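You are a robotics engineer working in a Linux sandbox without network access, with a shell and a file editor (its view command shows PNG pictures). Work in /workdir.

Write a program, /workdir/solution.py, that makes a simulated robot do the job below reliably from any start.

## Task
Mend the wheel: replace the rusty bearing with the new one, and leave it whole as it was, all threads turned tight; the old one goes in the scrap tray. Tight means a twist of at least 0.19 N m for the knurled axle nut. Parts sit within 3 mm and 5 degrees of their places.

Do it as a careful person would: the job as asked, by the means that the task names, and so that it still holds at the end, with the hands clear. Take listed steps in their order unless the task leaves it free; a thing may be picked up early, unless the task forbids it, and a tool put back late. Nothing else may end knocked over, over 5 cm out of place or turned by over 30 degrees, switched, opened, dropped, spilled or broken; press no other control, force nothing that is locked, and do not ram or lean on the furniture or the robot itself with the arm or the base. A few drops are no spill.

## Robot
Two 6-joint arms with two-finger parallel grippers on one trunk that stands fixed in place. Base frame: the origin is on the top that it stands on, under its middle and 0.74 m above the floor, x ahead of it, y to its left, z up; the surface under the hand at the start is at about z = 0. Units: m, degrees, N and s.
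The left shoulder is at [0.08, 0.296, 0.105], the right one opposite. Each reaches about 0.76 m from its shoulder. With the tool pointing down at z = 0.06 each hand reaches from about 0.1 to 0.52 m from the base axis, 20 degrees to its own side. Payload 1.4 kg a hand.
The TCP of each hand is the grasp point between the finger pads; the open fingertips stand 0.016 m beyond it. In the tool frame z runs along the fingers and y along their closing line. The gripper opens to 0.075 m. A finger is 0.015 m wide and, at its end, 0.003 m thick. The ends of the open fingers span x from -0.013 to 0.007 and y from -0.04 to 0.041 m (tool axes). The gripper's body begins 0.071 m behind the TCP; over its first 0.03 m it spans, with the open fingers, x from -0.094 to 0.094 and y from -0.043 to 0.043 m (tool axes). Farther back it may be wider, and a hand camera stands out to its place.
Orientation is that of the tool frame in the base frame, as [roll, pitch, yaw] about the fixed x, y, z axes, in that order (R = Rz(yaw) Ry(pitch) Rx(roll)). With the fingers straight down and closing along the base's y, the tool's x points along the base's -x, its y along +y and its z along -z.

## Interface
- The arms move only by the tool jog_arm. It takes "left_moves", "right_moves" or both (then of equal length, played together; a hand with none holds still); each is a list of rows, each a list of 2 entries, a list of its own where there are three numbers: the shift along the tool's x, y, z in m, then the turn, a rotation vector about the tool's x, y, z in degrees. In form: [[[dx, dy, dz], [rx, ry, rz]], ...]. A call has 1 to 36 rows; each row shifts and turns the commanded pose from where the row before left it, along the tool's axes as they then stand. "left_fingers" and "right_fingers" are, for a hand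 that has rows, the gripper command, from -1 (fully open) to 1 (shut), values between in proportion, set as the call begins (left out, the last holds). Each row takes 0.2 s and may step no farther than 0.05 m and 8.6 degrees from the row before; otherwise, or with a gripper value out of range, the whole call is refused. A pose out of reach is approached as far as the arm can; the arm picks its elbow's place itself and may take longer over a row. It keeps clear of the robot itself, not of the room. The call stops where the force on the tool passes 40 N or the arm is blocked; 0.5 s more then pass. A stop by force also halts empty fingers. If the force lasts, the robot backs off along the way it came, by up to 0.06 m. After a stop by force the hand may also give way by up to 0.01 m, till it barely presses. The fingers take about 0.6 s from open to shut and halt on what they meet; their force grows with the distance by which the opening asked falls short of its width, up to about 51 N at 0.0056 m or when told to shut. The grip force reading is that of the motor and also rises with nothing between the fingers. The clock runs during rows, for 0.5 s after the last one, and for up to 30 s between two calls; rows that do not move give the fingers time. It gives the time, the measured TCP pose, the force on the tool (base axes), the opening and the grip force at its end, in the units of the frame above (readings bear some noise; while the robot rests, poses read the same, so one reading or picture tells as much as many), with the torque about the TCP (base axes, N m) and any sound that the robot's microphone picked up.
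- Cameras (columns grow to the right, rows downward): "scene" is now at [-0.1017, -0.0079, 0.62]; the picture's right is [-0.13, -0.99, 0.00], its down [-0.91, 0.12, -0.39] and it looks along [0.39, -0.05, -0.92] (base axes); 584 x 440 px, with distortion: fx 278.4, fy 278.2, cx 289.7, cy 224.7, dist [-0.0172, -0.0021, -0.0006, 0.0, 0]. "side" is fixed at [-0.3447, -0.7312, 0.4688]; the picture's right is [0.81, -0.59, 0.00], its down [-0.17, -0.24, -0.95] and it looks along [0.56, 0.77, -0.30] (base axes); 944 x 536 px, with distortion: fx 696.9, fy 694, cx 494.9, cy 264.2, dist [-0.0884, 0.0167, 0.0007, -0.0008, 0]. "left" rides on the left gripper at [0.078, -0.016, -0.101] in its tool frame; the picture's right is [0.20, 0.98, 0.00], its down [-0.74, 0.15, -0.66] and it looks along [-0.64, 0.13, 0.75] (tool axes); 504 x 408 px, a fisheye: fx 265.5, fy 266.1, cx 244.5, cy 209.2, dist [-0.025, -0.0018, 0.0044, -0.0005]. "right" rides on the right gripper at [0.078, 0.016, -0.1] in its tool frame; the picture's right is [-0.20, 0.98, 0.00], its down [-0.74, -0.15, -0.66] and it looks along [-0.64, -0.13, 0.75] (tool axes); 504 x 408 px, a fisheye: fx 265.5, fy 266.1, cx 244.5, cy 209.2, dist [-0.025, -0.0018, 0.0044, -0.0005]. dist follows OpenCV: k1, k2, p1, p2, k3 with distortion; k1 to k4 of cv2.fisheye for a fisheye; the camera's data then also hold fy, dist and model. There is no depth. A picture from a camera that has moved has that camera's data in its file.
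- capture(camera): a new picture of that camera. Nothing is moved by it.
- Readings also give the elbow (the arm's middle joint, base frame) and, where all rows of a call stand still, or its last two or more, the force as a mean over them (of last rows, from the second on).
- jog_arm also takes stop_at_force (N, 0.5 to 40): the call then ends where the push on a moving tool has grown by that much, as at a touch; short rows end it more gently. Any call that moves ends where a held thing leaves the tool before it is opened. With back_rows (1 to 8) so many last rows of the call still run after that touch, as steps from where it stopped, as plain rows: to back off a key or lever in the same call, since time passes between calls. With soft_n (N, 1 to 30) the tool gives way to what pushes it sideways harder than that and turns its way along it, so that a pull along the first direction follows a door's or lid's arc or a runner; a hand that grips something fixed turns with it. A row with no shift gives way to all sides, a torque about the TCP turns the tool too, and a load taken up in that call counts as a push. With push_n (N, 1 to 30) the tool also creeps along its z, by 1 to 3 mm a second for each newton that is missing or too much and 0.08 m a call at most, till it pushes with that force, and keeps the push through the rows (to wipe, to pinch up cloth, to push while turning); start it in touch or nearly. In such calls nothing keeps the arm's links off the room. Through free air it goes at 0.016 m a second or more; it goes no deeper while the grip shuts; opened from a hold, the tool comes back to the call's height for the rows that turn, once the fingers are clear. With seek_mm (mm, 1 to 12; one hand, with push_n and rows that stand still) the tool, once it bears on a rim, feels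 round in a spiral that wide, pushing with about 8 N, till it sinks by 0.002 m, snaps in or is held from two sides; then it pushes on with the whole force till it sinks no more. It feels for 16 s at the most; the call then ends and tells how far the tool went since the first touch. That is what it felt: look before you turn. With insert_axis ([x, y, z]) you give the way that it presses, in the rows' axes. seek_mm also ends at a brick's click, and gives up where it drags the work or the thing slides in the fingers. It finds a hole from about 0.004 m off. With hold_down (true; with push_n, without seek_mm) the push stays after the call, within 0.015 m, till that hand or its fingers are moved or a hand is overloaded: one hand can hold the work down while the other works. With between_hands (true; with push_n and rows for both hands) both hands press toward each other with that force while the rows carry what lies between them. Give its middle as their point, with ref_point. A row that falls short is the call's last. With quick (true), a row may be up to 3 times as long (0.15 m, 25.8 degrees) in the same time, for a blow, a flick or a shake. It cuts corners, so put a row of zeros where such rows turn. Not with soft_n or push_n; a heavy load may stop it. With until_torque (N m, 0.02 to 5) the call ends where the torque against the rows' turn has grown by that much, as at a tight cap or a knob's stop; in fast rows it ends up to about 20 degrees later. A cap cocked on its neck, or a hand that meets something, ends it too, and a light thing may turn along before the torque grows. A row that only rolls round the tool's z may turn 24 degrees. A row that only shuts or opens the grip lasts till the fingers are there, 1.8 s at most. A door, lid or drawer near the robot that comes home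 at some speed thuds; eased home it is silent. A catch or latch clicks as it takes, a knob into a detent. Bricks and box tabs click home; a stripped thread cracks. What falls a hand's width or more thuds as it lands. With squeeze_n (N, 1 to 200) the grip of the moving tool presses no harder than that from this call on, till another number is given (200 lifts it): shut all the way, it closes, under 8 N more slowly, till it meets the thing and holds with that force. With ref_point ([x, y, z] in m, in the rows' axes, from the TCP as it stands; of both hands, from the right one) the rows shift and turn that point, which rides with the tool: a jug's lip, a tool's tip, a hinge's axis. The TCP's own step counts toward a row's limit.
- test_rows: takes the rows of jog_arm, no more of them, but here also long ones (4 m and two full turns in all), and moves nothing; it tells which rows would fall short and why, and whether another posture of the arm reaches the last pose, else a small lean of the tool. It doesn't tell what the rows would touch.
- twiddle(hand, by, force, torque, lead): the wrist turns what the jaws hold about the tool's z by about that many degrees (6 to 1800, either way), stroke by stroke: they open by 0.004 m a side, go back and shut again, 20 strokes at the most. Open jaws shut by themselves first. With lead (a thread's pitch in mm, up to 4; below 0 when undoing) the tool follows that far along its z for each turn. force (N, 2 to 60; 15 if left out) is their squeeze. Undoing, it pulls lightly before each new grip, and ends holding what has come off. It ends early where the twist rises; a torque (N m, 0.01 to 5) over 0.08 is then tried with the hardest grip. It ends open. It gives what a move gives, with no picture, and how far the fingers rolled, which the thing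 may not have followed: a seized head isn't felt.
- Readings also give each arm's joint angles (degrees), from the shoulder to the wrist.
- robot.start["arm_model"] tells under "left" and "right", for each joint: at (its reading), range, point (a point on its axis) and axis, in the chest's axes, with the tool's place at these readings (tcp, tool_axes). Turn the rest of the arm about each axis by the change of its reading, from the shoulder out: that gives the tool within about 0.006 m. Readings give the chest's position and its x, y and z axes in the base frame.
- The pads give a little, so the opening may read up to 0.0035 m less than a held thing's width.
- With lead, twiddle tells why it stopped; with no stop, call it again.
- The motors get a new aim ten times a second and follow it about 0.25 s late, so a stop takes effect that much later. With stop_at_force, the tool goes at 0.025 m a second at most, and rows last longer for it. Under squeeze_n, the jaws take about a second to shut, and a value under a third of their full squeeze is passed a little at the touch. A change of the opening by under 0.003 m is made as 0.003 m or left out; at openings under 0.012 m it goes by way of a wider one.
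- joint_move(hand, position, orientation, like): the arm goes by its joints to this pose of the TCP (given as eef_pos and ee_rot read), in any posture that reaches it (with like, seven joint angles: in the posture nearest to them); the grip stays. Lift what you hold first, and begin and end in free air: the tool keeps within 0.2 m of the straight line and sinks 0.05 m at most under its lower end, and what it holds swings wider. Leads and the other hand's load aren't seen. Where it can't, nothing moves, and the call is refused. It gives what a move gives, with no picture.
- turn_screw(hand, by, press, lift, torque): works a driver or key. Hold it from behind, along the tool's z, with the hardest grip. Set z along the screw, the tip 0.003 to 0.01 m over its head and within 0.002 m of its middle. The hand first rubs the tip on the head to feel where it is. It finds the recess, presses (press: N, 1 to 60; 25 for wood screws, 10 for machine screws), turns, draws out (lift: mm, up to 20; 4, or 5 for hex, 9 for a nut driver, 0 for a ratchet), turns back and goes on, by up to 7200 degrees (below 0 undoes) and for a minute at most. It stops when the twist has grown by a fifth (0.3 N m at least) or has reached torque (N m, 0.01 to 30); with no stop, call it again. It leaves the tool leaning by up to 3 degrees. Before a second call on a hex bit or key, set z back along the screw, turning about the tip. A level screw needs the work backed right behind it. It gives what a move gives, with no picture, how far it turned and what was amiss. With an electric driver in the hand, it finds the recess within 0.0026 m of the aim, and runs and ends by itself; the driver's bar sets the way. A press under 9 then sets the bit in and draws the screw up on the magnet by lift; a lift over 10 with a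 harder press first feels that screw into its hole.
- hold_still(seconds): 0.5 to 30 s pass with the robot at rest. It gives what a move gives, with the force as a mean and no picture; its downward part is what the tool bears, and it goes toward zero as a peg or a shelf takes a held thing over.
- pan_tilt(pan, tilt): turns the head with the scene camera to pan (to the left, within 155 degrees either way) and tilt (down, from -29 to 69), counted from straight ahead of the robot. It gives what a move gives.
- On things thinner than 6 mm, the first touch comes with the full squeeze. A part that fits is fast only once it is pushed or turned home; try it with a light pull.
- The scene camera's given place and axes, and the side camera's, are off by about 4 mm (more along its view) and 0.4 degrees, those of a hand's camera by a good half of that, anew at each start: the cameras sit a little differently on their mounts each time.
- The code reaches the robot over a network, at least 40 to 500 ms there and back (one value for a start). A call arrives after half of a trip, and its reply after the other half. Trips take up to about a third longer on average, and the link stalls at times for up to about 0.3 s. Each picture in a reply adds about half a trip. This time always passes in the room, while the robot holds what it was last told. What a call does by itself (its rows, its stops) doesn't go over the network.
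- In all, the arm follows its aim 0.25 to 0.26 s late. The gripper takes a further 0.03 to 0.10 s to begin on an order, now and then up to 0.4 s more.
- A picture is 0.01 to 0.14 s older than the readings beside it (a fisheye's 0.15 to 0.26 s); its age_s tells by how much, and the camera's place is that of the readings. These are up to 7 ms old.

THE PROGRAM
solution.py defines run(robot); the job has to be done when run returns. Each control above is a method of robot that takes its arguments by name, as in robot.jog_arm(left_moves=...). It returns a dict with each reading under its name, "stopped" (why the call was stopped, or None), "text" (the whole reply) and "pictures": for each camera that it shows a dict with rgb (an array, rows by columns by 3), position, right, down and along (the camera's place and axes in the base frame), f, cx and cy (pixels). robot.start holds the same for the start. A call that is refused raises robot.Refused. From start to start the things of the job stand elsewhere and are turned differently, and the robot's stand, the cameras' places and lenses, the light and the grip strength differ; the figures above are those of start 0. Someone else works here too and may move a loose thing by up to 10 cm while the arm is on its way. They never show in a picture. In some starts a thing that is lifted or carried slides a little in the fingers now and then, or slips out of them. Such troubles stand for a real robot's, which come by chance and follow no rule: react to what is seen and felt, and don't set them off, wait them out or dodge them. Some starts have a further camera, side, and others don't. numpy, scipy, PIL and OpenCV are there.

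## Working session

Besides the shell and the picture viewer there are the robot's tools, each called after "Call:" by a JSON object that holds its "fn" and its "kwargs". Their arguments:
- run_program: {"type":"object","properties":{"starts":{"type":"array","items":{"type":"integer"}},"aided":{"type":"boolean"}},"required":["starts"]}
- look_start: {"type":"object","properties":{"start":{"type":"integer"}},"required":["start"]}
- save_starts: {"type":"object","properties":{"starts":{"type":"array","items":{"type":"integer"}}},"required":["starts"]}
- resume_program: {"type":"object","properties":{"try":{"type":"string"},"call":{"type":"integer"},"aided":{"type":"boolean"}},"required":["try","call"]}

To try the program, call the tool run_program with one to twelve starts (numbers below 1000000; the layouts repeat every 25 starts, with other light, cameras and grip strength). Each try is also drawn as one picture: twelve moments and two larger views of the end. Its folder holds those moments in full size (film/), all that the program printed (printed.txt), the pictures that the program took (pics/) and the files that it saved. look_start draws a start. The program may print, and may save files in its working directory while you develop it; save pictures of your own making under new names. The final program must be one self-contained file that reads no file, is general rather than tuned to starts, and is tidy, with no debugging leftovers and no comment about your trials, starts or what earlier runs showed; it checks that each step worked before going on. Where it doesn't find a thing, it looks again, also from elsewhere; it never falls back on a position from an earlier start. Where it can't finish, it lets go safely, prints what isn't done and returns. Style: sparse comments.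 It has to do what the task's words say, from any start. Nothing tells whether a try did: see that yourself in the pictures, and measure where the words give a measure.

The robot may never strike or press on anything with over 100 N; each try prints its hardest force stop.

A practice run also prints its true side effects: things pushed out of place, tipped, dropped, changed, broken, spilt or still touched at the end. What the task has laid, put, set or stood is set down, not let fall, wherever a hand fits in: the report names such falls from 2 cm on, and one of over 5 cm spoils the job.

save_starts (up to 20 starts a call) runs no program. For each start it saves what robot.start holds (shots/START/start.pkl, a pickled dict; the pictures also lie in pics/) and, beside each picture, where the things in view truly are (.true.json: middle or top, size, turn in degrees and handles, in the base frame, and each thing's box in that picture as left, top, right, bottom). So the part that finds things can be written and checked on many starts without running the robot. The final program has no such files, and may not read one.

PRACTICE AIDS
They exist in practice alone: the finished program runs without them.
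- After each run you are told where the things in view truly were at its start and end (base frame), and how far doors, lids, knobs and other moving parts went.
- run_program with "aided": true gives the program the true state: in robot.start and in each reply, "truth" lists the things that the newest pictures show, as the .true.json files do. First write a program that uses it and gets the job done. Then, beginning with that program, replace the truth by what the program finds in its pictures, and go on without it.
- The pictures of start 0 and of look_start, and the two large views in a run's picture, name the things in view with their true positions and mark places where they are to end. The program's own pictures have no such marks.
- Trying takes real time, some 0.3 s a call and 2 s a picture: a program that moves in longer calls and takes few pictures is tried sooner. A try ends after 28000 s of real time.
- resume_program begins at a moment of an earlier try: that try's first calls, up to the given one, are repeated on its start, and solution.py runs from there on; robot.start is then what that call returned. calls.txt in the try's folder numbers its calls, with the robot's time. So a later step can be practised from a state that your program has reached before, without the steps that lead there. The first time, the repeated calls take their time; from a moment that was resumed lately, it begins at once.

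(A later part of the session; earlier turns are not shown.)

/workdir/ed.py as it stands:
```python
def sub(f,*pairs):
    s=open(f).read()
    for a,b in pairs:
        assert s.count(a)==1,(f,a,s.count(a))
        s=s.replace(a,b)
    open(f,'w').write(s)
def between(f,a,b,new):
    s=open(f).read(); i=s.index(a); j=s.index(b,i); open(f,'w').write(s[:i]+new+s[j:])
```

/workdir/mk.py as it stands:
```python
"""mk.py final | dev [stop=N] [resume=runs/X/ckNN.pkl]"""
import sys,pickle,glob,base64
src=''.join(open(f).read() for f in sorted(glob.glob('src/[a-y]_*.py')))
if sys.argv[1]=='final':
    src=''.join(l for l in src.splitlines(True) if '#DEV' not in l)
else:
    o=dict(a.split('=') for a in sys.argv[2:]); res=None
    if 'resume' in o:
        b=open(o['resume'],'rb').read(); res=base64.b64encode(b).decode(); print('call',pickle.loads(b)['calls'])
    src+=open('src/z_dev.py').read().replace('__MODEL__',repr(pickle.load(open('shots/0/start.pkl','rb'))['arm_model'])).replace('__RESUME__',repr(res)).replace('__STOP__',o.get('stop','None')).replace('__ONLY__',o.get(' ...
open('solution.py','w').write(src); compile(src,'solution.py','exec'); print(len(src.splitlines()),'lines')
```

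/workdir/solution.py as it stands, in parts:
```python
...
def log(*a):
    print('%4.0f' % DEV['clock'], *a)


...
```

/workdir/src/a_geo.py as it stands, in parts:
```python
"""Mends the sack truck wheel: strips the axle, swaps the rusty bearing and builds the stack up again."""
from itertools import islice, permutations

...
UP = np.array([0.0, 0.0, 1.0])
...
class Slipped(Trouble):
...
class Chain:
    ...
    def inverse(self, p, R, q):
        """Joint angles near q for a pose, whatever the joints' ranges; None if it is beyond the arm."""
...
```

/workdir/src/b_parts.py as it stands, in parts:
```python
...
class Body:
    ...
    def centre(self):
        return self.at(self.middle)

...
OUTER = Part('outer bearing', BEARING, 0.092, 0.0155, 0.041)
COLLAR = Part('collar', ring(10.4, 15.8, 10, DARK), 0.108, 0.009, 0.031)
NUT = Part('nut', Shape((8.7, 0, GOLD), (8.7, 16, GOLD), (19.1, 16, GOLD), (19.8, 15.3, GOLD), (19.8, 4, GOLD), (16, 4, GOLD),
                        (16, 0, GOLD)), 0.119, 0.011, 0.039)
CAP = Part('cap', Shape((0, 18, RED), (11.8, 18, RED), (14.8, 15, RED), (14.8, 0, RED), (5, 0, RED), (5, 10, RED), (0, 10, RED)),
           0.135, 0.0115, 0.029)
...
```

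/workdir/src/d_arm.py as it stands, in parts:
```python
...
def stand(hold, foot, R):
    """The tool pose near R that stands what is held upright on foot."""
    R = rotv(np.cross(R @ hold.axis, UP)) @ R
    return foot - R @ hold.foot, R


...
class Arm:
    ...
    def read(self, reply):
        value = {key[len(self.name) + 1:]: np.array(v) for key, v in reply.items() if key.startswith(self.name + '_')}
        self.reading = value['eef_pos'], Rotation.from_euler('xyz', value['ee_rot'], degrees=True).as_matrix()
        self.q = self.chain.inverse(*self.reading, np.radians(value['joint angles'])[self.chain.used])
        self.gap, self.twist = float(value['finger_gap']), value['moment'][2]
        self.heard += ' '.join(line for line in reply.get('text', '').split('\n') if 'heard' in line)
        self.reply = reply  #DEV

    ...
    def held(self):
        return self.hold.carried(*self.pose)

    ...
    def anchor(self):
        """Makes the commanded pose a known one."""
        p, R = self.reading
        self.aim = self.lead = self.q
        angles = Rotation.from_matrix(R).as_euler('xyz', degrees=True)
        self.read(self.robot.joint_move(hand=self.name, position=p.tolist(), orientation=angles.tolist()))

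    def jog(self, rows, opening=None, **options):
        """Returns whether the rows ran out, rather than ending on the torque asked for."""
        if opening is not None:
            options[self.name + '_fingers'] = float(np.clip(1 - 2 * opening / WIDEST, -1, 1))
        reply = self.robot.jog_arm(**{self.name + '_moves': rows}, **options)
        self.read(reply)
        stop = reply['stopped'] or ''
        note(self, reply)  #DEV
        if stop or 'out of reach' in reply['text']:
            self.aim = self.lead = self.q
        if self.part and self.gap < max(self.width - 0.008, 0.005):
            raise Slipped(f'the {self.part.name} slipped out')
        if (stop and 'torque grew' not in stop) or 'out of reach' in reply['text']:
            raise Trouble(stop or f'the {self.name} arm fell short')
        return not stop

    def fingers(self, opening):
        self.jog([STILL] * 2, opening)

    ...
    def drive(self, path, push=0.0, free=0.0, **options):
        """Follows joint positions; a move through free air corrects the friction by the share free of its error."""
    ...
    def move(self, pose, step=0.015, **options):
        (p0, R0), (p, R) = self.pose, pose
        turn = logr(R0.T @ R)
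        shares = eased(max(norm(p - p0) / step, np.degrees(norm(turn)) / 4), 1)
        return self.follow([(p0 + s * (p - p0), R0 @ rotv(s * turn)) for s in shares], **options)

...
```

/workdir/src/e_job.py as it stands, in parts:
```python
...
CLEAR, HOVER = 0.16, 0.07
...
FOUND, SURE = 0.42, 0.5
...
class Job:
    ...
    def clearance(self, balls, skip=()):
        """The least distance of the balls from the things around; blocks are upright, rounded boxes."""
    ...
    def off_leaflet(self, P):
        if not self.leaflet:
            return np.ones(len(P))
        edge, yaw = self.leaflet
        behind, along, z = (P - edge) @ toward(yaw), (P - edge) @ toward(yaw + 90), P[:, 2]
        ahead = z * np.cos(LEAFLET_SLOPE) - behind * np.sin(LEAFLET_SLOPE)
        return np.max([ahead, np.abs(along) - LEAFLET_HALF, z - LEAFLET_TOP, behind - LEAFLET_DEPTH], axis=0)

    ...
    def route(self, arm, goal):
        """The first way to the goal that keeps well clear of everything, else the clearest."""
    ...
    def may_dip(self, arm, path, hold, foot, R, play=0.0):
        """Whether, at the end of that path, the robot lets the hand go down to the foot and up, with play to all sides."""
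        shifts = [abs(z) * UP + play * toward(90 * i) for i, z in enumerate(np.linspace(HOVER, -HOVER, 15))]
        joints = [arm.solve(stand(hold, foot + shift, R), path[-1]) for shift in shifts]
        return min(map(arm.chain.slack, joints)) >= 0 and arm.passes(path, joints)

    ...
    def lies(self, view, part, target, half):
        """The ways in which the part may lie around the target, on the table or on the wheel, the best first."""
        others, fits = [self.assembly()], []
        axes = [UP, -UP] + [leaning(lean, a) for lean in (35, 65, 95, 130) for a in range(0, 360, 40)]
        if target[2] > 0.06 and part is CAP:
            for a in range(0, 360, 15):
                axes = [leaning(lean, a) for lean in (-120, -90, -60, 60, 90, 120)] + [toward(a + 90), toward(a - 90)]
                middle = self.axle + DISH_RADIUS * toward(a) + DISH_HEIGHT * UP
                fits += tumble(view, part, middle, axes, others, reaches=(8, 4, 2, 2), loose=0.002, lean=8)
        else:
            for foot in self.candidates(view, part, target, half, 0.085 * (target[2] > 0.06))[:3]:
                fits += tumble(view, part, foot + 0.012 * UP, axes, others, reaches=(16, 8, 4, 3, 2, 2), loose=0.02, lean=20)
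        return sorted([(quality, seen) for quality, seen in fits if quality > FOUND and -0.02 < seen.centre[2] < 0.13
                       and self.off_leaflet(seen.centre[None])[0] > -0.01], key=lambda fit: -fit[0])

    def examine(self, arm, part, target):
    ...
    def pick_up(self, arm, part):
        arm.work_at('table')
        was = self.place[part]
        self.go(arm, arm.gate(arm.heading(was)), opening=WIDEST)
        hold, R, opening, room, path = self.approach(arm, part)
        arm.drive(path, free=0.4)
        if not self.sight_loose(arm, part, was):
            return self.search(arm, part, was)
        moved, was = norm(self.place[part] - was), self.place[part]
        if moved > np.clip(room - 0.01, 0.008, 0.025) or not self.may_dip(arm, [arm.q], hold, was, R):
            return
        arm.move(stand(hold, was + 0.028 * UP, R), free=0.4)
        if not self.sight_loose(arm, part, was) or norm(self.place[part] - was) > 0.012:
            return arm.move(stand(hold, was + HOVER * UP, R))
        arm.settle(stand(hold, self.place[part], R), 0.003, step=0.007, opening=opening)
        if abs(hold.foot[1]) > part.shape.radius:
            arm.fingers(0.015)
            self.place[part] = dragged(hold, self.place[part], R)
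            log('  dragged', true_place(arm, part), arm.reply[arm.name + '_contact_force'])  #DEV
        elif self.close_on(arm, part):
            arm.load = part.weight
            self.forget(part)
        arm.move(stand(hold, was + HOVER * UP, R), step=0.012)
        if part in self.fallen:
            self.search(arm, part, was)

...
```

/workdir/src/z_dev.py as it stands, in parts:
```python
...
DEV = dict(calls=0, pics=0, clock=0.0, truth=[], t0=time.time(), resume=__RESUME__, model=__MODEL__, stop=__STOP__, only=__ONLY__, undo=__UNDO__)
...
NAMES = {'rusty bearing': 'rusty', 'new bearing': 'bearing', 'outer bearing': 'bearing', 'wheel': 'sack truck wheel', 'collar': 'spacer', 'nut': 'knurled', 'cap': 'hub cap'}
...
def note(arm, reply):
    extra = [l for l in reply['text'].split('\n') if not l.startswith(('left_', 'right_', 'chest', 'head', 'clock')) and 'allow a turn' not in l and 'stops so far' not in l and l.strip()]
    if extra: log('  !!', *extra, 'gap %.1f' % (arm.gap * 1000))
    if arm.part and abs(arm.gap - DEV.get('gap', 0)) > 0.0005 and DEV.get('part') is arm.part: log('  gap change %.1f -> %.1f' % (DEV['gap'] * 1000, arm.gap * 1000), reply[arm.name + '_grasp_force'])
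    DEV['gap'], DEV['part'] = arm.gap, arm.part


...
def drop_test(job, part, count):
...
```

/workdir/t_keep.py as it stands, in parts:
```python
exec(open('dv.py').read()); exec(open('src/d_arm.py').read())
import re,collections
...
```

```bash
cd /workdir && grep -v "  try\|fit axle\|camera\|postures\|tray\|step 0\|fit hold\|survey" runs/051_start18/log.txt | cut -c1-170 | awk '/ 127   grip/{f=1} f' | grep -v "route.*room -" | head -70;  grep -v "  try\|fit axle\|camera\|postures\|tray\|step 0\|fit hold\|survey" runs/051_start13/log.txt | cut -c1-170 | head -0
```

```text
 127   grip new bearing gap 40.3 57.1 TRUE [   0 -195    0] t0 y169
 128   !! right hand out of reach, approached as far as the arm can: row 3 (row 3: the arm would meet the robot's body; short by 0.004 m and 0.0 degrees) gap 40.3
new bearing: the right arm fell short
 130   !! right hand out of reach, approached as far as the arm can: row 6 (row 6: joint 4 at its end (1 is at the shoulder); short by 0.004 m and 0.0 degrees) gap 40.3
the right arm fell short
 130 route right [ 281.2 -292.1  213.3] vias 1 room 26
 130 route right [ 281.2 -292.1  213.3] vias 2 room 31
 130 route right [ 281.2 -292.1  213.3] vias 2 room 28
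the right arm finds no clear way
 132 route right [165.2   0.4 179.9] vias 1 room 2
 132 route right [165.2   0.4 179.9] vias 2 room 7
 140   !! heard: thud stopped in row 33 (right hand): the held thing left the tool; the commanded pose is now the measured one gap 0.0
 140   gap change 40.3 -> 0.0 41.0
new bearing: the new bearing slipped out
 143 route right [151.9 -10.5 188.5] vias 0 room 29
 146 route right [165.8 -15.3 188.5] vias 0 room 33
 150   examine [164.   2.  90.] 2 TRUE [165   0  92] t0 y-89
 150    lie 0.51 0.22 score 0.36 lean 47 to 2 [213.2 -80.2  96.9] [-1.4 -1.1 -0.8]
 150    lie 0.45 0.08 score 0.27 lean 45 to -15 [209.7  78.5 103.2] [-0.6  0.5  0.4]
 150    lie 0.43 0.06 score 0.24 lean 39 to -19 [209.9  76.1 102.4] [-1.9 -0.5 -1. ]
 150    lie 0.43 0.21 score 0.31 lean 44 to 5 [214.3 -80.4  95.6] [-2.2 -0.5 -0.9]
 150    lie 0.42 0.00 score 0.21 lean 61 to 12 [246.   27.  112.9] [0. 0. 0.]
 150    lie 0.58 0.00 score 0.29 lean 64 to -1 [237.6  60.3  95.9] [ 0.3 -0.1  0.3]
 150    lie 0.45 0.03 score 0.24 lean 58 to 0 [237.   53.4  96.6] [-0.8 -1.6 -1.6]
 150 route right [ 153.  -113.2  167.4] vias 0 room 32
 167   sweep [166.1 -86.7   0. ] True
 167    glimpse 0.66 [-67.3   7.9   9.8]
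 167 route right [-71.7 -91.  108.8] vias 0 room 3
 167 route right [-71.7 -91.  108.8] vias 1 room 19
 175 route right [  6.4 -59.7 183. ] vias 0 room 4
 175 route right [  6.4 -59.7 183. ] vias 1 room 28
 180   examine [-67.3   7.9   9.8] 2 TRUE [165   0  92] t0 y-89
 180    lie 0.74 0.16 score 0.45 lean 17 to 44 [ 3.  68.9 12.6] [ 1.2 -1.1 -1.4]
 180    lie 0.68 0.15 score 0.41 lean 16 to 71 [13.3 61.6 21.8] [-1.9  0.9  1.4]
 180    lie 0.54 0.16 score 0.34 lean 22 to -11 [-3.3 72.8 26.3] [1.1 0.8 0.3]
 180    lie 0.49 0.21 score 0.34 lean 39 to 89 [12.1 60.3 20.7] [-1.9  0.1  1. ]
 180    lie 0.47 0.28 score 0.34 lean 41 to 86 [14.7 63.1 23.7] [1.1 3.7 3.5]
 180    lie 0.44 0.16 score 0.30 lean 22 to -51 [-0.1 67.3 26.9] [-1.  -2.8 -1.5]
 180    lie 0.72 0.01 score 0.36 lean 56 to 174 [-2.1 57.2 -1.8] [ 0.5 -0.1  0.2]
 180    lie 0.71 0.17 score 0.41 lean 50 to 109 [-0.6 -7.5 19.1] [-2.6  2.6  3.5]
 180    lie 0.67 0.15 score 0.40 lean 70 to 178 [-4.5 73.5 21.5] [-1.5  1.7  3. ]
 180    lie 0.59 0.15 score 0.34 lean 57 to 108 [-8.   2.2  9.4] [-2.5  5.2  9.4]
 180    lie 0.58 0.02 score 0.30 lean 72 to -169 [ 8.8 57.1  3. ] [ 0.2 -0.1  0.1]
 180    lie 0.58 0.16 score 0.36 lean 86 to 167 [-0.7 66.9 13.7] [-1.4  0.9  1.7]
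 180    lie 0.58 0.13 score 0.33 lean 55 to 108 [-6.9 -0.6 10.6] [-2.6  4.3  7. ]
 180    lie 0.54 0.07 score 0.30 lean 91 to -8 [ 4.9 61.9 12.1] [ 4.4 -0.9  2.2]
 180 route right [ 146.6 -130.3  167.4] vias 0 room 31
 191   sweep [ 160. -104.    0.] True
 191    glimpse 0.69 [235.  -84.8   9.8]
 191 route right [213.1 -95.4 147.7] vias 0 room 40
 198 route right [ 222.8 -133.3   96.4] vias 0 room 29
 202   examine [235.  -84.8   9.8] 2 TRUE [228 -89   0] t180 y-56
 202    lie 0.85 0.40 score 0.60 lean 51 to -176 [234.8 -79.8   0.3] [-6.3  3.6  0.6]
 202    lie 0.82 0.80 score 0.83 lean 1 to -121 [230.6 -86.6   8.8] [ 0.6 -0.8 -0.8]
 202    lie 0.81 0.79 score 0.82 lean 1 to -117 [230.5 -86.7   8.8] [ 0.6 -0.9 -0.8]
 202    lie 0.76 0.26 score 0.49 lean 56 to -159 [233.5 -81.   18.7] [-1.   3.2  5.4]
 202    lie 0.74 0.19 score 0.44 lean 55 to -165 [233.5 -84.1  10.5] [-2.1  0.  -0.4]
 202    lie 0.64 0.25 score 0.41 lean 75 to -153 [237.1 -80.5  -1.8] [-2.3  1.9  2.3]
 202    lie 0.63 0.46 score 0.51 lean 32 to 40 [235.7 -76.9   3. ] [-1.9  6.2  3.6]
 202    lie 0.62 0.25 score 0.42 lean 18 to 29 [237.5 -78.1  -3.5] [-3.6  4.   1.8]
 202    lie 0.79 0.80 score 0.81 lean 0 to -78 [230.2 -85.7   9. ] [-0.4  0.6  0.4]
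 202    lie 0.78 0.14 score 0.45 lean 19 to 71 [239.9 -58.7  -9. ] [-0.5 -2.1 -1. ]
 202    lie 0.78 0.32 score 0.53 lean 58 to 69 [244.4 -57.5  -6.7] [4.4 0.4 2. ]
 202    lie 0.78 0.29 score 0.52 lean 58 to 69 [245.1 -57.5  -8.4] [ 4.3 -1.5  1.7]
 202    lie 0.75 0.80 score 0.80 lean 0 to -72 [230.2 -85.7   9.1] [-0.4  0.8  0.3]
 202    lie 0.75 0.41 score 0.57 lean 58 to 69 [243.8 -57.9  -5.9] [3.9 1.1 2. ]
 202    lie 0.68 0.20 score 0.40 lean 74 to 76 [236.3 -77.6  16.1] [ 2.1 -0.9  0.5]
 202    lie 0.49 0.38 score 0.39 lean 30 to 116 [236.2 -83.8   9.4] [-5.3 -1.2 -3.3]
 202   fit new bearing q=0.77 [-0.2 -0.3  1. ] [-0.1 -0.5] pic 35
 202 route right [ 237.6 -211.5  215.4] vias 0 room 32
```

```bash
cd /workdir && python3 - <<'E'
from ed import *
f='src/e_job.py'
sub(f,("or not self.may_dip(arm, [arm.q], hold, was, R):","or (moved > 0.002 and not self.may_dip(arm, [arm.q], hold, was, R)):"),
("        arm.move(stand(hold, was + HOVER * UP, R), step=0.012)\n","        arm.move(stand(hold, was + HOVER * UP, R), step=0.008)\n"),
("""        return sorted([(quality, seen) for quality, seen in fits if quality > FOUND and -0.02 < seen.centre[2] < 0.13
                       and self.off_leaflet(seen.centre[None])[0] > -0.01], key=lambda fit: -fit[0])
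""","""        return sorted([(quality, seen) for quality, seen in fits if quality > FOUND and self.in_sight(view, part, seen.centre)],
                      key=lambda fit: -fit[0])

    def in_sight(self, view, part, p):
        \"\"\"Whether the part could be seen at that point, or only something else that looks like it.\"\"\"
        return -0.02 < p[2] < 0.13 and self.clearance(np.c_[np.linspace(view.eye, p, 30), np.zeros(30)], [part]) > -0.013
"""))
sub('src/d_arm.py',("""        self.read(self.robot.joint_move(hand=self.name, position=p.tolist(), orientation=angles.tolist()))
""","""        with suppress(self.robot.Refused):
            self.read(self.robot.joint_move(hand=self.name, position=p.tolist(), orientation=angles.tolist(), like=self.joints))
"""),
("""        self.q = self.chain.inverse(*self.reading, np.radians(value['joint angles'])[self.chain.used])
""","""        self.joints = value['joint angles'].tolist()
        self.q = self.chain.inverse(*self.reading, np.radians(self.joints)[self.chain.used])
"""),
("""        stop = reply['stopped'] or ''
        note(self, reply)  #DEV
        if stop or 'out of reach' in reply['text']:
            self.aim = self.lead = self.q
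""","""        stop, short = reply['stopped'] or '', 'out of reach' in reply['text']
        note(self, reply)  #DEV
        if stop:
            self.aim = self.lead = self.q
        elif short:
            self.anchor()
"""),
("        if (stop and 'torque grew' not in stop) or 'out of reach' in reply['text']:\n","        if short or (stop and 'torque grew' not in stop):\n"))
sub('src/a_geo.py',("from itertools","from contextlib import suppress\nfrom itertools"))
E
sed -n '/def drop_test/,/^def skip_step/p' src/z_dev.py | head -5; grep -n "drop_test\|undo" src/z_dev.py
```

```text
def drop_test(job, part, count):
    rng = np.random.default_rng(int(DEV['clock'] * 1000))
    for n in range(count):
        todo = [rng.uniform(0.005, 0.09) * toward(rng.uniform(-10, 150))]
        def put(arm, part):
5:DEV = dict(calls=0, pics=0, clock=0.0, truth=[], t0=time.time(), resume=__RESUME__, model=__MODEL__, stop=__STOP__, only=__ONLY__, undo=__UNDO__)
69:def drop_test(job, part, count):
109:    if DEV['undo'] and 2 <= i <= 5: drop_test(job, [CAP, NUT, COLLAR, OUTER][i - 2], DEV['undo'])
```

```bash
cd /workdir && python3 - <<'E'
import glob,re
n=0
for f in sorted(glob.glob('runs/*/log.txt')):
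    L=open(f).read().split('\n'); grip=None; step=''
    for i,l in enumerate(L):
        if '=== step' in l: step=l[9:45]
        if '  grip ' in l: grip=l
        if 'left the tool' in l and grip and not any('DROP' in x for x in L[max(0,i-3):i+3]):
            print(f[5:-8],step,'|',grip[:40],'| dt',int(l[:4])-int(grip[:4]),re.findall(r'row \d+',l),'thud' in l, '|',L[i-1][:70])
E
grep -c "gap change" runs/03[0-3]*/log.txt | grep -v ":0"
```

```text
027_start13 step 8 fitting the new bearing call  |  535   grip new bearing gap 40.5 55.7 TR | dt 3 ['row 9'] False |  535   grip new bearing gap 40.5 55.7 TRUE [  27 -147    0] t0 y-108
027_start44 step 8 fitting the new bearing call  |  453   grip new bearing gap 40.6 58.4 TR | dt 3 ['row 10'] False |  453   grip new bearing gap 40.6 58.4 TRUE [114 -21   0] t0 y152
027_start44 step 8 fitting the new bearing call  |  506   grip new bearing gap 44.7 57.9 TR | dt 1 ['row 3'] False |  506   grip new bearing gap 44.7 57.9 TRUE [136  12   0] t0 y146
027_start44 step 8 fitting the new bearing call  |  548   grip new bearing gap 44.7 58.1 TR | dt 2 ['row 3'] False |  548   grip new bearing gap 44.7 58.1 TRUE [136  12   0] t0 y146
031_start17 step 4 taking off the outer bearing  |  400   grip outer bearing gap 39.8 58.4  | dt 2 ['row 7'] False |  400   grip outer bearing gap 39.8 58.4 TRUE [165 -50  92] t0 y-90
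031_start29 step 2 taking off the nut call 54 re |  332   grip nut gap 38.1 52.4 TRUE [165  | dt 18 ['row 6'] False |  347 route left [352.2 436.6  79.1] vias 1 room 20
031_start44 step 7 scrapping the rusty bearing c |  427   grip rusty bearing gap 40.0 59.2  | dt 3 ['row 14'] False |  427   grip rusty bearing gap 40.0 59.2 TRUE [165 100  34] t0 y-91
031_start47 step 3 taking off the collar call 18 |  362   grip collar gap 30.7 57.0 TRUE [1 | dt 3 ['row 7'] False |  362   grip collar gap 30.7 57.0 TRUE [165 100 108] t0 y-90
032_start13 step 2 taking off the nut call 309 r |  665   grip nut gap 38.1 56.3 TRUE [165  | dt 17 ['row 7'] True |  679 route left [281.7 380.5  80.1] vias 0 room 11
032_start7 step 1 taking off the cap call 31 re |   52   grip cap gap 28.8 57.4 TRUE [165  | dt 6 ['row 13'] True |   54 route left [273.1 399.5  82.9] vias 1 room 13
033_start13 step 5 taking off the wheel call 243 |  407   grip wheel gap 52.4 56.0 TRUE [16 | dt 3 ['row 7'] False |  407   grip wheel gap 52.4 56.0 TRUE [165 -50  43] t0 y-90
033_start2 step 11 scrapping the rusty bearing  |  407   grip rusty bearing gap 40.3 49.8  | dt 3 ['row 9'] False |  407   grip rusty bearing gap 40.3 49.8 TRUE [165  50  34] t0 y-89
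043_start43 step 0 finding the parts call 0 real |  172   grip new bearing gap 40.3 57.0 TR | dt 6 ['row 1'] False |  175 route right [ 278.4 -296.2  211.3] vias 1 room -4
046_start17 step 0 finding the parts call 0 real |   75   grip new bearing gap 41.0 58.2 TR | dt 6 ['row 7'] True |   78 route right [164.4 -54.2 178.3] vias 1 room 7
051_start18 step 0 finding the parts call 0 real |  127   grip new bearing gap 40.3 57.1 TR | dt 13 ['row 33'] True |  132 route right [165.2   0.4 179.9] vias 2 room 7
runs/031_start13/log.txt:3
runs/031_start29/log.txt:1
runs/031_start47/log.txt:2
runs/031_start48/log.txt:2
runs/032_start1/log.txt:1
runs/032_start13/log.txt:4
runs/032_start23/log.txt:1
runs/032_start3/log.txt:1
runs/032_start5/log.txt:1
runs/032_start7/log.txt:2
runs/033_start2/log.txt:2
runs/033_start6/log.txt:1
```

```bash
cd /workdir && python3 - <<'E'
from ed import *
between('src/z_dev.py',"def drop_test(job, part, count):","def skip_step",'''_go = Job.go


def go(job, arm, goal, **options):
    if not (arm.part and DEV.get('armed')): return _go(job, arm, goal, **options)
    DEV['armed'], part = False, arm.part
    rng = np.random.default_rng(int(DEV['clock'] * 1000))
    path = job.route(arm, goal)
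    n = int(rng.integers(2, len(path)))
    arm.drive(path[:n])
    arm.part = None; arm.fingers(0.075); arm.fingers(0.075); arm.part = part
    arm.robot.capture(camera='scene')
    T = [t for t in DEV['truth'] if t['name'].startswith(NAMES[part.name]) and 'centre' in t]
    log('DROP', part.name, 'from', arm.held.foot * 1000, 'to', [((np.array(t['centre']) * 1000).round(), t['tilt']) for t in T], 'axle', job.axle[1].round(2), 'pic', DEV['pics'])
    raise Slipped('test drop')


Job.go = go


''')
sub('src/z_dev.py',("    if DEV['undo'] and 2 <= i <= 5: drop_test(job, [CAP, NUT, COLLAR, OUTER][i - 2], DEV['undo'])\n","    DEV['armed'] = i in DEV['undo']\n"))
sub('mk.py',("o.get('undo','0')","'['+o.get('undo','')+']'"))
E
python3 mk.py dev undo=1,2,3,4,11,12 stop=14
```

```text
1744 lines
```

Call:
{"fn": "run_program", "kwargs": {"starts": [8,12,14,15,20,21], "aided": true}}

```text
start 8: the program ran to its end; ended at 474 s after 310 calls; force stops 0; side effects: none; picture: runs/052_start8/film.png
truly, at the start (base frame, m): bearing middle [0.158, -0.128, 0.008], turned 120.0 degrees; sack truck wheel middle [0.165, 0.05, 0.071], turned -90.0 degrees; bearing middle [0.165, 0.05, 0.1], turned -90.0 degrees; spacer collar middle [0.165, 0.05, 0.113], turned -90.0 degrees; knurled axle nut middle [0.165, 0.05, 0.127], turned -90.0 degrees; hub cap middle [0.165, 0.05, 0.144], turned -90.0 degrees; scrap tray inside top [0.26, -0.22, 0.004], turned -90.0 degrees; scrap tray middle [0.26, -0.22, 0.018], turned -90.0 degrees; leaflet middle [0.474, 0.08, 0.133], turned -96.0 degrees; deadbolt middle [0.665, -0.01, 0.01], turned -11.0 degrees
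truly, at the end (base frame, m): bearing middle [0.158, -0.128, 0.008], turned 120.0 degrees; sack truck wheel middle [0.165, 0.05, 0.071], turned -90.0 degrees; bearing middle [0.165, 0.05, 0.1], turned -90.0 degrees; spacer collar middle [0.234, 0.082, 0.005], turned -93.0 degrees; knurled axle nut middle [0.246, 0.162, 0.008], turned -66.0 degrees; hub cap middle [0.306, 0.308, 0.009], turned -21.0 degrees; scrap tray inside top [0.26, -0.22, 0.004], turned -90.0 degrees; scrap tray middle [0.26, -0.22, 0.018], turned -90.0 degrees; bolt keep middle [0.315, 0.75, 0.012], turned -86.0 degrees; leaflet middle [0.474, 0.08, 0.133], turned -96.0 degrees
 to the collar
collar: the right hand cannot get to the collar
collar: the left hand cannot get to the collar
collar: the right hand cannot get to the collar
collar: the left hand cannot get to the collar
collar: the right hand cannot get to the collar
collar: the left hand cannot get to the collar
Stopped: the collar could not be put in its place. Not done: taking off the collar, taking off the o

start 12: the program ran to its end; ended at 753 s after 441 calls; force stops 0; side effects: rusty bearing was dropped, not set down; axle nut was dropped, not set down; outer bearing was dropped, not set down; picture: runs/052_start12/film.png
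truly, at the start (base frame, m): bearing middle [0.274, -0.05, 0.008], turned 133.0 degrees; sack truck wheel middle [0.165, 0.1, 0.071], turned -90.0 degrees; bearing middle [0.165, 0.1, 0.1], turned -90.0 degrees; spacer collar middle [0.165, 0.1, 0.113], turned -90.0 degrees; knurled axle nut middle [0.165, 0.1, 0.127], turned -90.0 degrees; hub cap middle [0.165, 0.1, 0.144], turned -90.0 degrees; scrap tray inside top [0.26, -0.17, 0.004], turned -90.0 degrees; leaflet middle [0.444, 0.143, 0.133], turned -88.0 degrees; scrap tray middle [0.26, -0.17, 0.018], turned -90.0 degrees
truly, at the end (base frame, m): bearing middle [0.274, -0.05, 0.008], turned 133.0 degrees; sack truck wheel middle [0.315, 0.555, 0.028], turned 19.0 degrees; bearing middle [0.283, 0.274, 0.008], turned -34.0 degrees; spacer collar middle [0.256, 0.408, 0.005], turned 3.0 degrees; knurled axle nut middle [0.163, 0.512, 0.008], turned 33.0 degrees; hub cap middle [0.29, 0.422, 0.009], turned 0.0 degrees; rusty bearing middle [0.335, -0.033, 0.02], turned -31.0 degrees; scrap tray inside top [0.26, -0.17, 0.004], turned -90.0 degrees; scrap tray middle [0.26, -0.17, 0.018], turned -90.0 degrees; bolt keep middle [0.315, 0.8, 0.012], turned -86.0 degrees; leaflet middle [0.445, 0.143, 0.133], turned -88.0 degrees
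truly, parts that move: way bar (green end pushed in: it drives in; red: o slides from -5 (shut) to 5 (open) mm: 5 at the start, 5 to 5 on the way, 5 at the end; electric cross screwdriver shaft turns from 0 (shut) to 360 (open) degrees: -0 at the start, -0 to -0 on the way, -0 at the end
aring: the right hand cannot get to the rusty bearing
rusty bearing: the left hand cannot get to the rusty bearing
rusty bearing: the right hand cannot get to the rusty bearing
rusty bearing: the left hand cannot get to the rusty bearing
rusty bearing: the right hand cannot get to the rusty bearing
Stopped: the rusty bearing could not be put in its place. Not done: scrapping the rusty bearing, fit

start 14: the program ran to its end; ended at 461 s after 284 calls; force stops 0; side effects: none; picture: runs/052_start14/film.png
truly, at the start (base frame, m): bearing middle [0.11, -0.102, 0.008], turned 122.0 degrees; sack truck wheel middle [0.165, 0.05, 0.071], turned -90.0 degrees; bearing middle [0.165, 0.05, 0.1], turned -90.0 degrees; spacer collar middle [0.165, 0.05, 0.113], turned -90.0 degrees; knurled axle nut middle [0.165, 0.05, 0.127], turned -90.0 degrees; hub cap middle [0.165, 0.05, 0.144], turned -90.0 degrees; scrap tray inside top [0.26, -0.22, 0.004], turned -90.0 degrees; scrap tray middle [0.26, -0.22, 0.018], turned -90.0 degrees; leaflet middle [0.487, -0.048, 0.133], turned -89.0 degrees; deadbolt middle [0.665, -0.01, 0.01], turned -11.0 degrees
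truly, at the end (base frame, m): bearing middle [0.11, -0.102, 0.008], turned 122.0 degrees; sack truck wheel middle [0.165, 0.05, 0.071], turned -90.0 degrees; bearing middle [0.165, 0.05, 0.1], turned -90.0 degrees; spacer collar middle [0.194, 0.076, 0.089], turned -72.0 degrees; knurled axle nut middle [0.264, 0.224, 0.008], turned -90.0 degrees; hub cap middle [0.296, 0.308, 0.009], turned -21.0 degrees; scrap tray inside top [0.26, -0.22, 0.004], turned -90.0 degrees; scrap tray middle [0.26, -0.22, 0.018], turned -90.0 degrees; leaflet middle [0.487, -0.048, 0.133], turned -89.0 degrees; bolt keep middle [0.315, 0.75, 0.012], turned -86.0 degrees
 to the collar
collar: the right hand cannot get to the collar
collar: the left hand cannot get to the collar
collar: the right hand cannot get to the collar
collar: the left hand cannot get to the collar
collar: the right hand cannot get to the collar
collar: the left hand cannot get to the collar
Stopped: the collar could not be put in its place. Not done: taking off the collar, taking off the o

start 15: the program ran to its end; ended at 1731 s after 971 calls; force stops 0; side effects: inner bearing was dropped, not set down; axle nut was dropped, not set down; outer bearing was dropped, not set down; rusty bearing was dropped, not set down; picture: runs/052_start15/film.png
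truly, at the start (base frame, m): bearing middle [0.133, -0.099, 0.008], turned -135.0 degrees; sack truck wheel middle [0.165, 0.05, 0.071], turned -90.0 degrees; bearing middle [0.165, 0.05, 0.1], turned -90.0 degrees; spacer collar middle [0.165, 0.05, 0.113], turned -90.0 degrees; knurled axle nut middle [0.165, 0.05, 0.127], turned -90.0 degrees; hub cap middle [0.165, 0.05, 0.144], turned -90.0 degrees; scrap tray inside top [0.26, -0.22, 0.004], turned -90.0 degrees; scrap tray middle [0.26, -0.22, 0.018], turned -90.0 degrees; leaflet middle [0.488, 0.015, 0.133], turned -90.0 degrees
truly, at the end (base frame, m): bearing middle [0.165, 0.05, 0.042], turned -123.0 degrees; sack truck wheel middle [0.31, 0.422, 0.028], turned 6.0 degrees; bearing middle [0.289, 0.282, 0.018], turned -26.0 degrees; spacer collar middle [0.289, 0.282, 0.005], turned -26.0 degrees; knurled axle nut middle [0.29, 0.582, 0.008], turned 56.0 degrees; hub cap middle [0.284, 0.231, 0.009], turned -38.0 degrees; rusty bearing middle [0.255, -0.221, 0.012], turned 166.0 degrees; scrap tray inside top [0.26, -0.22, 0.004], turned -90.0 degrees; scrap tray middle [0.26, -0.22, 0.018], turned -90.0 degrees; bolt keep middle [0.315, 0.75, 0.012], turned -86.0 degrees; leaflet middle [0.488, 0.015, 0.133], turned -90.0 degrees
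truly, parts that move: way bar (green end pushed in: it drives in; red: o slides from -5 (shut) to 5 (open) mm: 5 at the start, 5 to 5 on the way, 5 at the end; electric cross screwdriver shaft turns from 0 (shut) to 360 (open) degrees: -0 at the start, -0 to -0 on the way, -0 at the end
t drop
nut: test drop
collar: test drop
outer bearing: test drop
outer bearing: the left hand camera does not find the outer bearing
outer bearing: the left hand camera does not find the outer bearing
outer bearing: the right hand cannot get to the outer bearing
rusty bearing: test drop
rusty bearing: the right hand camera does not find the rusty bearing
new bearing: test drop
The wheel is mended.

start 20: the program ran to its end; ended at 812 s after 434 calls; force stops 0; side effects: none; picture: runs/052_start20/film.png
truly, at the start (base frame, m): bearing middle [0.142, -0.122, 0.008], turned -156.0 degrees; sack truck wheel middle [0.165, 0.05, 0.071], turned -90.0 degrees; bearing middle [0.165, 0.05, 0.1], turned -90.0 degrees; spacer collar middle [0.165, 0.05, 0.113], turned -90.0 degrees; knurled axle nut middle [0.165, 0.05, 0.127], turned -90.0 degrees; hub cap middle [0.165, 0.05, 0.144], turned -90.0 degrees; scrap tray inside top [0.26, -0.22, 0.004], turned -90.0 degrees; scrap tray middle [0.26, -0.22, 0.018], turned -90.0 degrees; leaflet middle [0.46, 0.113, 0.133], turned -87.0 degrees; deadbolt middle [0.665, -0.01, 0.01], turned -11.0 degrees
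truly, at the end (base frame, m): bearing middle [0.165, 0.05, 0.042], turned 57.0 degrees; sack truck wheel middle [0.218, 0.593, 0.028], turned 42.0 degrees; bearing middle [0.303, 0.478, 0.008], turned 16.0 degrees; spacer collar middle [0.369, 0.428, 0.005], turned 2.0 degrees; knurled axle nut middle [0.288, 0.39, 0.008], turned 20.0 degrees; hub cap middle [0.289, 0.278, 0.009], turned -28.0 degrees; rusty bearing middle [0.24, -0.219, 0.012], turned 160.0 degrees; scrap tray inside top [0.26, -0.22, 0.004], turned -90.0 degrees; scrap tray middle [0.26, -0.22, 0.018], turned -90.0 degrees; bolt keep middle [0.315, 0.75, 0.012], turned -86.0 degrees
truly, parts that move: way bar (green end pushed in: it drives in; red: o slides from -5 (shut) to 5 (open) mm: 5 at the start, 5 to 5 on the way, 5 at the end; electric cross screwdriver shaft turns from 0 (shut) to 360 (open) degrees: -0 at the start, -0 to -0 on the way, -0 at the end
cap: test drop
nut: test drop
collar: test drop
outer bearing: test drop
rusty bearing: test drop
new bearing: test drop
The wheel is mended.

start 21: the program ran to its end; ended at 863 s after 485 calls; force stops 0; side effects: outer bearing was dropped, not set down; rusty bearing was dropped, not set down; axle nut was dropped, not set down; inner bearing was dropped, not set down; picture: runs/052_start21/film.png
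truly, at the start (base frame, m): bearing middle [0.182, -0.126, 0.008], turned 97.0 degrees; sack truck wheel middle [0.165, 0.0, 0.071], turned -90.0 degrees; bearing middle [0.165, 0.0, 0.1], turned -90.0 degrees; spacer collar middle [0.165, 0.0, 0.113], turned -90.0 degrees; knurled axle nut middle [0.165, 0.0, 0.127], turned -90.0 degrees; hub cap middle [0.165, 0.0, 0.144], turned -90.0 degrees; scrap tray inside top [0.26, -0.27, 0.004], turned -90.0 degrees; scrap tray middle [0.26, -0.27, 0.018], turned -90.0 degrees; leaflet middle [0.446, 0.089, 0.133], turned -87.0 degrees; deadbolt middle [0.665, -0.06, 0.01], turned -11.0 degrees; bolt keep middle [0.315, 0.7, 0.012], turned -86.0 degrees
truly, at the end (base frame, m): bearing middle [0.165, 0.0, 0.042], turned 22.0 degrees; sack truck wheel middle [0.291, 0.52, 0.028], turned 25.0 degrees; bearing middle [0.293, 0.291, 0.008], turned -19.0 degrees; spacer collar middle [0.263, 0.233, 0.005], turned -39.0 degrees; knurled axle nut middle [0.335, 0.38, 0.008], turned -1.0 degrees; hub cap middle [0.309, 0.337, 0.009], turned -15.0 degrees; rusty bearing middle [0.261, -0.273, 0.012], turned 26.0 degrees; scrap tray inside top [0.26, -0.27, 0.004], turned -90.0 degrees; scrap tray middle [0.26, -0.27, 0.018], turned -90.0 degrees; bolt keep middle [0.315, 0.7, 0.012], turned -86.0 degrees; door key middle [0.429, 0.785, 0.042], turned -90.0 degrees; lock cover middle [0.305, 0.84, 0.007], turned -90.0 degrees; leaflet middle [0.446, 0.089, 0.133], turned -87.0 degrees
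truly, parts that move: way bar (green end pushed in: it drives in; red: o slides from -5 (shut) to 5 (open) mm: 5 at the start, 5 to 5 on the way, 5 at the end; electric cross screwdriver shaft turns from 0 (shut) to 360 (open) degrees: -0 at the start, -0 to -0 on the way, -0 at the end
cap: test drop
nut: test drop
collar: test drop
outer bearing: test drop
rusty bearing: test drop
new bearing: test drop
The wheel is mended.
```

```bash
cd /workdir; cat > sm.sh <<'E'
r=$1; shift
for s in "$@"; do echo "== $s"; grep -v "  try\|route\|  fit \|camera\|postures\|  tray\|survey\|settle\|  lie\|turned\|pull\|feed\|tighten\|approach\|set down\|gap change\|=== step [06789] \|=== step 1[03]" runs/${r}_start$s/log.txt | cut -c1-${W:-130} | head -${N:-60}; done
E
N=200 sh sm.sh 052 8 12 14 15 20 21 | grep "==\|DROP\|^[a-zA-Z]\|!!" | cut -c1-150
```

```text
== 8
  46 === step 1 taking off the cap call 33 real 49
  61   !! heard: pop gap 28.6
  66   !! heard: thud gap 75.0
  67 DROP cap from [295.5 305.4 117.1] to [(array([306., 308.,   9.]), 0)] axle 0.06 pic 16
cap: test drop
  83 === step 2 taking off the nut call 65 real 107
 319   !! heard: thud gap 75.0
 320 DROP nut from [243.4 162.  186.2] to [(array([246., 161.,   8.]), 0)] axle 0.06 pic 56
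nut: test drop
 354 === step 3 taking off the collar call 230 real 435
 376   !! heard: thud gap 74.8
 377 DROP collar from [223.3 118.5 178.9] to [(array([234.,  82.,   5.]), 180)] axle 0.06 pic 76
collar: test drop
collar: the left hand cannot get to the collar
collar: the right hand cannot get to the collar
collar: the left hand cannot get to the collar
collar: the right hand cannot get to the collar
collar: the left hand cannot get to the collar
collar: the right hand cannot get to the collar
collar: the left hand cannot get to the collar
collar: the right hand cannot get to the collar
collar: the left hand cannot get to the collar
Stopped: the collar could not be put in its place. Not done: taking off the collar, taking off the outer bearing, taking off the w
== 12
  53 === step 1 taking off the cap call 33 real 54
  72   !! heard: pop gap 29.0
  80 DROP cap from [298.1 424.2  68.1] to [(array([290., 422.,   9.]), 0)] axle 0.1 pic 16
cap: test drop
 100 === step 2 taking off the nut call 65 real 124
 354   !! heard: thud gap 75.0
 356 DROP nut from [265.5 211.7 175.2] to [(array([268., 215.,   8.]), 0)] axle 0.1 pic 54
nut: test drop
 371 === step 3 taking off the collar call 203 real 452
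 400   !! heard: thud gap 74.5
 401 DROP collar from [247.5 411.9 188.5] to [(array([256., 408.,   5.]), 0)] axle 0.1 pic 65
collar: test drop
 416 === step 4 taking off the outer bearing call 234 real 508
 441   !! stopped in row 9 (left hand): the held thing left the tool; the commanded pose is now the measured one gap 0.0
outer bearing: the outer bearing slipped out
 468   !! heard: thud gap 74.8
 469 DROP outer bearing from [273.7 275.3 175.8] to [(array([274., -50.,   8.]), 0), (array([283., 274.,   8.]), 0)] axle 0.1 pic 
outer bearing: test drop
 484 === step 5 taking off the wheel call 282 real 585
 506   !! stopped in row 8 (left hand): the held thing left the tool; the commanded pose is now the measured one gap 9.6
wheel: the wheel slipped out
 595 === step 11 scrapping the rusty bearing call 350 real 706
 620   !! heard: thud gap 75.0
 622 DROP rusty bearing from [162.4  78.4 155. ] to [(array([335., -33.,  20.]), 90)] axle 0.1 pic 112
rusty bearing: test drop
rusty bearing: the right hand cannot get to the rusty bearing
rusty bearing: the left hand cannot get to the rusty bearing
rusty bearing: the right hand cannot get to the rusty bearing
rusty bearing: the left hand cannot get to the rusty bearing
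rusty bearing: the right hand cannot get to the rusty bearing
rusty bearing: the left hand cannot get to the rusty bearing
rusty bearing: the right hand cannot get to the rusty bearing
rusty bearing: the left hand cannot get to the rusty bearing
rusty bearing: the right hand cannot get to the rusty bearing
Stopped: the rusty bearing could not be put in its place. Not done: scrapping the rusty bearing, fitting the new bearing, making r
== 14
  48 === step 1 taking off the cap call 33 real 50
  64   !! heard: pop gap 28.7
  69   !! heard: thud gap 75.0
  70 DROP cap from [296.7 305.7 116.7] to [(array([296., 308.,   9.]), 0)] axle 0.05 pic 16
cap: test drop
  86 === step 2 taking off the nut call 65 real 107
 321   !! heard: thud gap 74.6
 322 DROP nut from [263.8 222.4 184.8] to [(array([264., 224.,   8.]), 0)] axle 0.05 pic 54
nut: test drop
 335 === step 3 taking off the collar call 203 real 415
 359 DROP collar from [192.8  73.9 172.3] to [(array([194.,  76.,  89.]), 55)] axle 0.05 pic 65
collar: test drop
collar: the left hand cannot get to the collar
collar: the right hand cannot get to the collar
collar: the left hand cannot get to the collar
collar: the right hand cannot get to the collar
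collar: the left hand cannot get to the collar
collar: the right hand cannot get to the collar
collar: the left hand cannot get to the collar
collar: the right hand cannot get to the collar
collar: the left hand cannot get to the collar
Stopped: the collar could not be put in its place. Not done: taking off the collar, taking off the outer bearing, taking off the w
== 15
  52 === step 1 taking off the cap call 33 real 51
  69   !! heard: pop gap 28.6
  74   !! heard: thud gap 75.1
  75 DROP cap from [268.9 244.7 163.4] to [(array([284., 231.,   9.]), 0)] axle 0.05 pic 16
cap: test drop
  91 === step 2 taking off the nut call 65 real 108
 331   !! heard: thud gap 75.1
 332 DROP nut from [233.6 139.1 177.4] to [(array([233., 136.,   8.]), 0)] axle 0.05 pic 52
nut: test drop
 358 === step 3 taking off the collar call 207 real 415
 384   !! heard: thud gap 74.8
 385 DROP collar from [289.9 288.2 130.9] to [(array([293., 283.,   5.]), 0)] axle 0.05 pic 71
collar: test drop
 403 === step 4 taking off the outer bearing call 239 real 464
 430   !! heard: thud gap 74.5
 431 DROP outer bearing from [289.2 288.7 124.4] to [(array([133., -99.,   8.]), 0), (array([289., 282.,  18.]), 0)] axle 0.05 pic
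outer bearing: test drop
 644 === step 5 taking off the wheel call 364 real 711
outer bearing: the right hand cannot get to the outer bearing
1143 === step 11 scrapping the rusty bearing call 654 real 1252
1167   !! heard: thud gap 75.1
1168 DROP rusty bearing from [190.8 -25.7 166.6] to [(array([ 160., -132.,    8.]), 180)] axle 0.05 pic 220
rusty bearing: test drop
== 20
  57 === step 1 taking off the cap call 33 real 56
  77   !! heard: pop gap 28.6
  84   !! heard: thud gap 75.1
  85 DROP cap from [284.5 281.2 141.3] to [(array([289., 278.,   9.]), 0)] axle 0.05 pic 16
cap: test drop
 104 === step 2 taking off the nut call 65 real 125
 371 DROP nut from [277.8 398.1  60.2] to [(array([288., 390.,   8.]), 0)] axle 0.05 pic 52
nut: test drop
 392 === step 3 taking off the collar call 196 real 456
 426 DROP collar from [359.1 435.9  61.5] to [(array([369., 428.,   5.]), 0)] axle 0.05 pic 63
collar: test drop
 449 === step 4 taking off the outer bearing call 228 real 518
 486 DROP outer bearing from [289.3 490.5  59.8] to [(array([ 142., -122.,    8.]), 0), (array([303., 478.,   8.]), 0)] axle 0.05 
outer bearing: test drop
 508 === step 5 taking off the wheel call 260 real 582
 564 === step 11 scrapping the rusty bearing call 288 real 641
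 591   !! heard: thud gap 75.1
 592 DROP rusty bearing from [181.9  -1.4 165. ] to [(array([164.,  -1.,  16.]), 180)] axle 0.05 pic 93
rusty bearing: test drop
 668 === step 12 fitting the new bearing call 347 real 754
 705   !! heard: thud gap 74.9
 706 DROP new bearing from [111.5 -93.4 193.4] to [(array([102., -91.,   8.]), 0), (array([303., 478.,   8.]), 0)] axle 0.05 pic 1
new bearing: test drop
The wheel is mended.
== 21
  54 === step 1 taking off the cap call 33 real 53
  74   !! heard: pop gap 28.6
  82 DROP cap from [311.7 329.4  77.1] to [(array([309., 337.,   9.]), 0)] axle -0.0 pic 16
cap: test drop
 103 === step 2 taking off the nut call 65 real 125
 404   !! heard: thud gap 75.0
 406 DROP nut from [285.4 351.8 193.4] to [(array([335., 380.,   8.]), 0)] axle -0.0 pic 60
nut: test drop
 423 === step 3 taking off the collar call 227 real 512
 453   !! heard: thud gap 75.0
 454 DROP collar from [273.3 225.8 190.3] to [(array([263., 233.,   5.]), 0)] axle -0.0 pic 71
collar: test drop
 470 === step 4 taking off the outer bearing call 258 real 567
 499   !! heard: thud gap 75.0
 500 DROP outer bearing from [295.4 285.  147.3] to [(array([ 182., -126.,    8.]), 0), (array([293., 291.,   8.]), 0)] axle -0.0 
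outer bearing: test drop
 518 === step 5 taking off the wheel call 290 real 623
 572 === step 11 scrapping the rusty bearing call 318 real 682
 599   !! heard: thud gap 74.8
 601 DROP rusty bearing from [ 213.7 -110.3  171.7] to [(array([252., -80.,   8.]), 0)] axle -0.0 pic 101
rusty bearing: test drop
 664 === step 12 fitting the new bearing call 373 real 778
 701 DROP new bearing from [135.1 -22.7 165.9] to [(array([130., -29.,  16.]), 0), (array([293., 291.,   8.]), 0)] axle -0.0 pic 1
new bearing: test drop
The wheel is mended.
```

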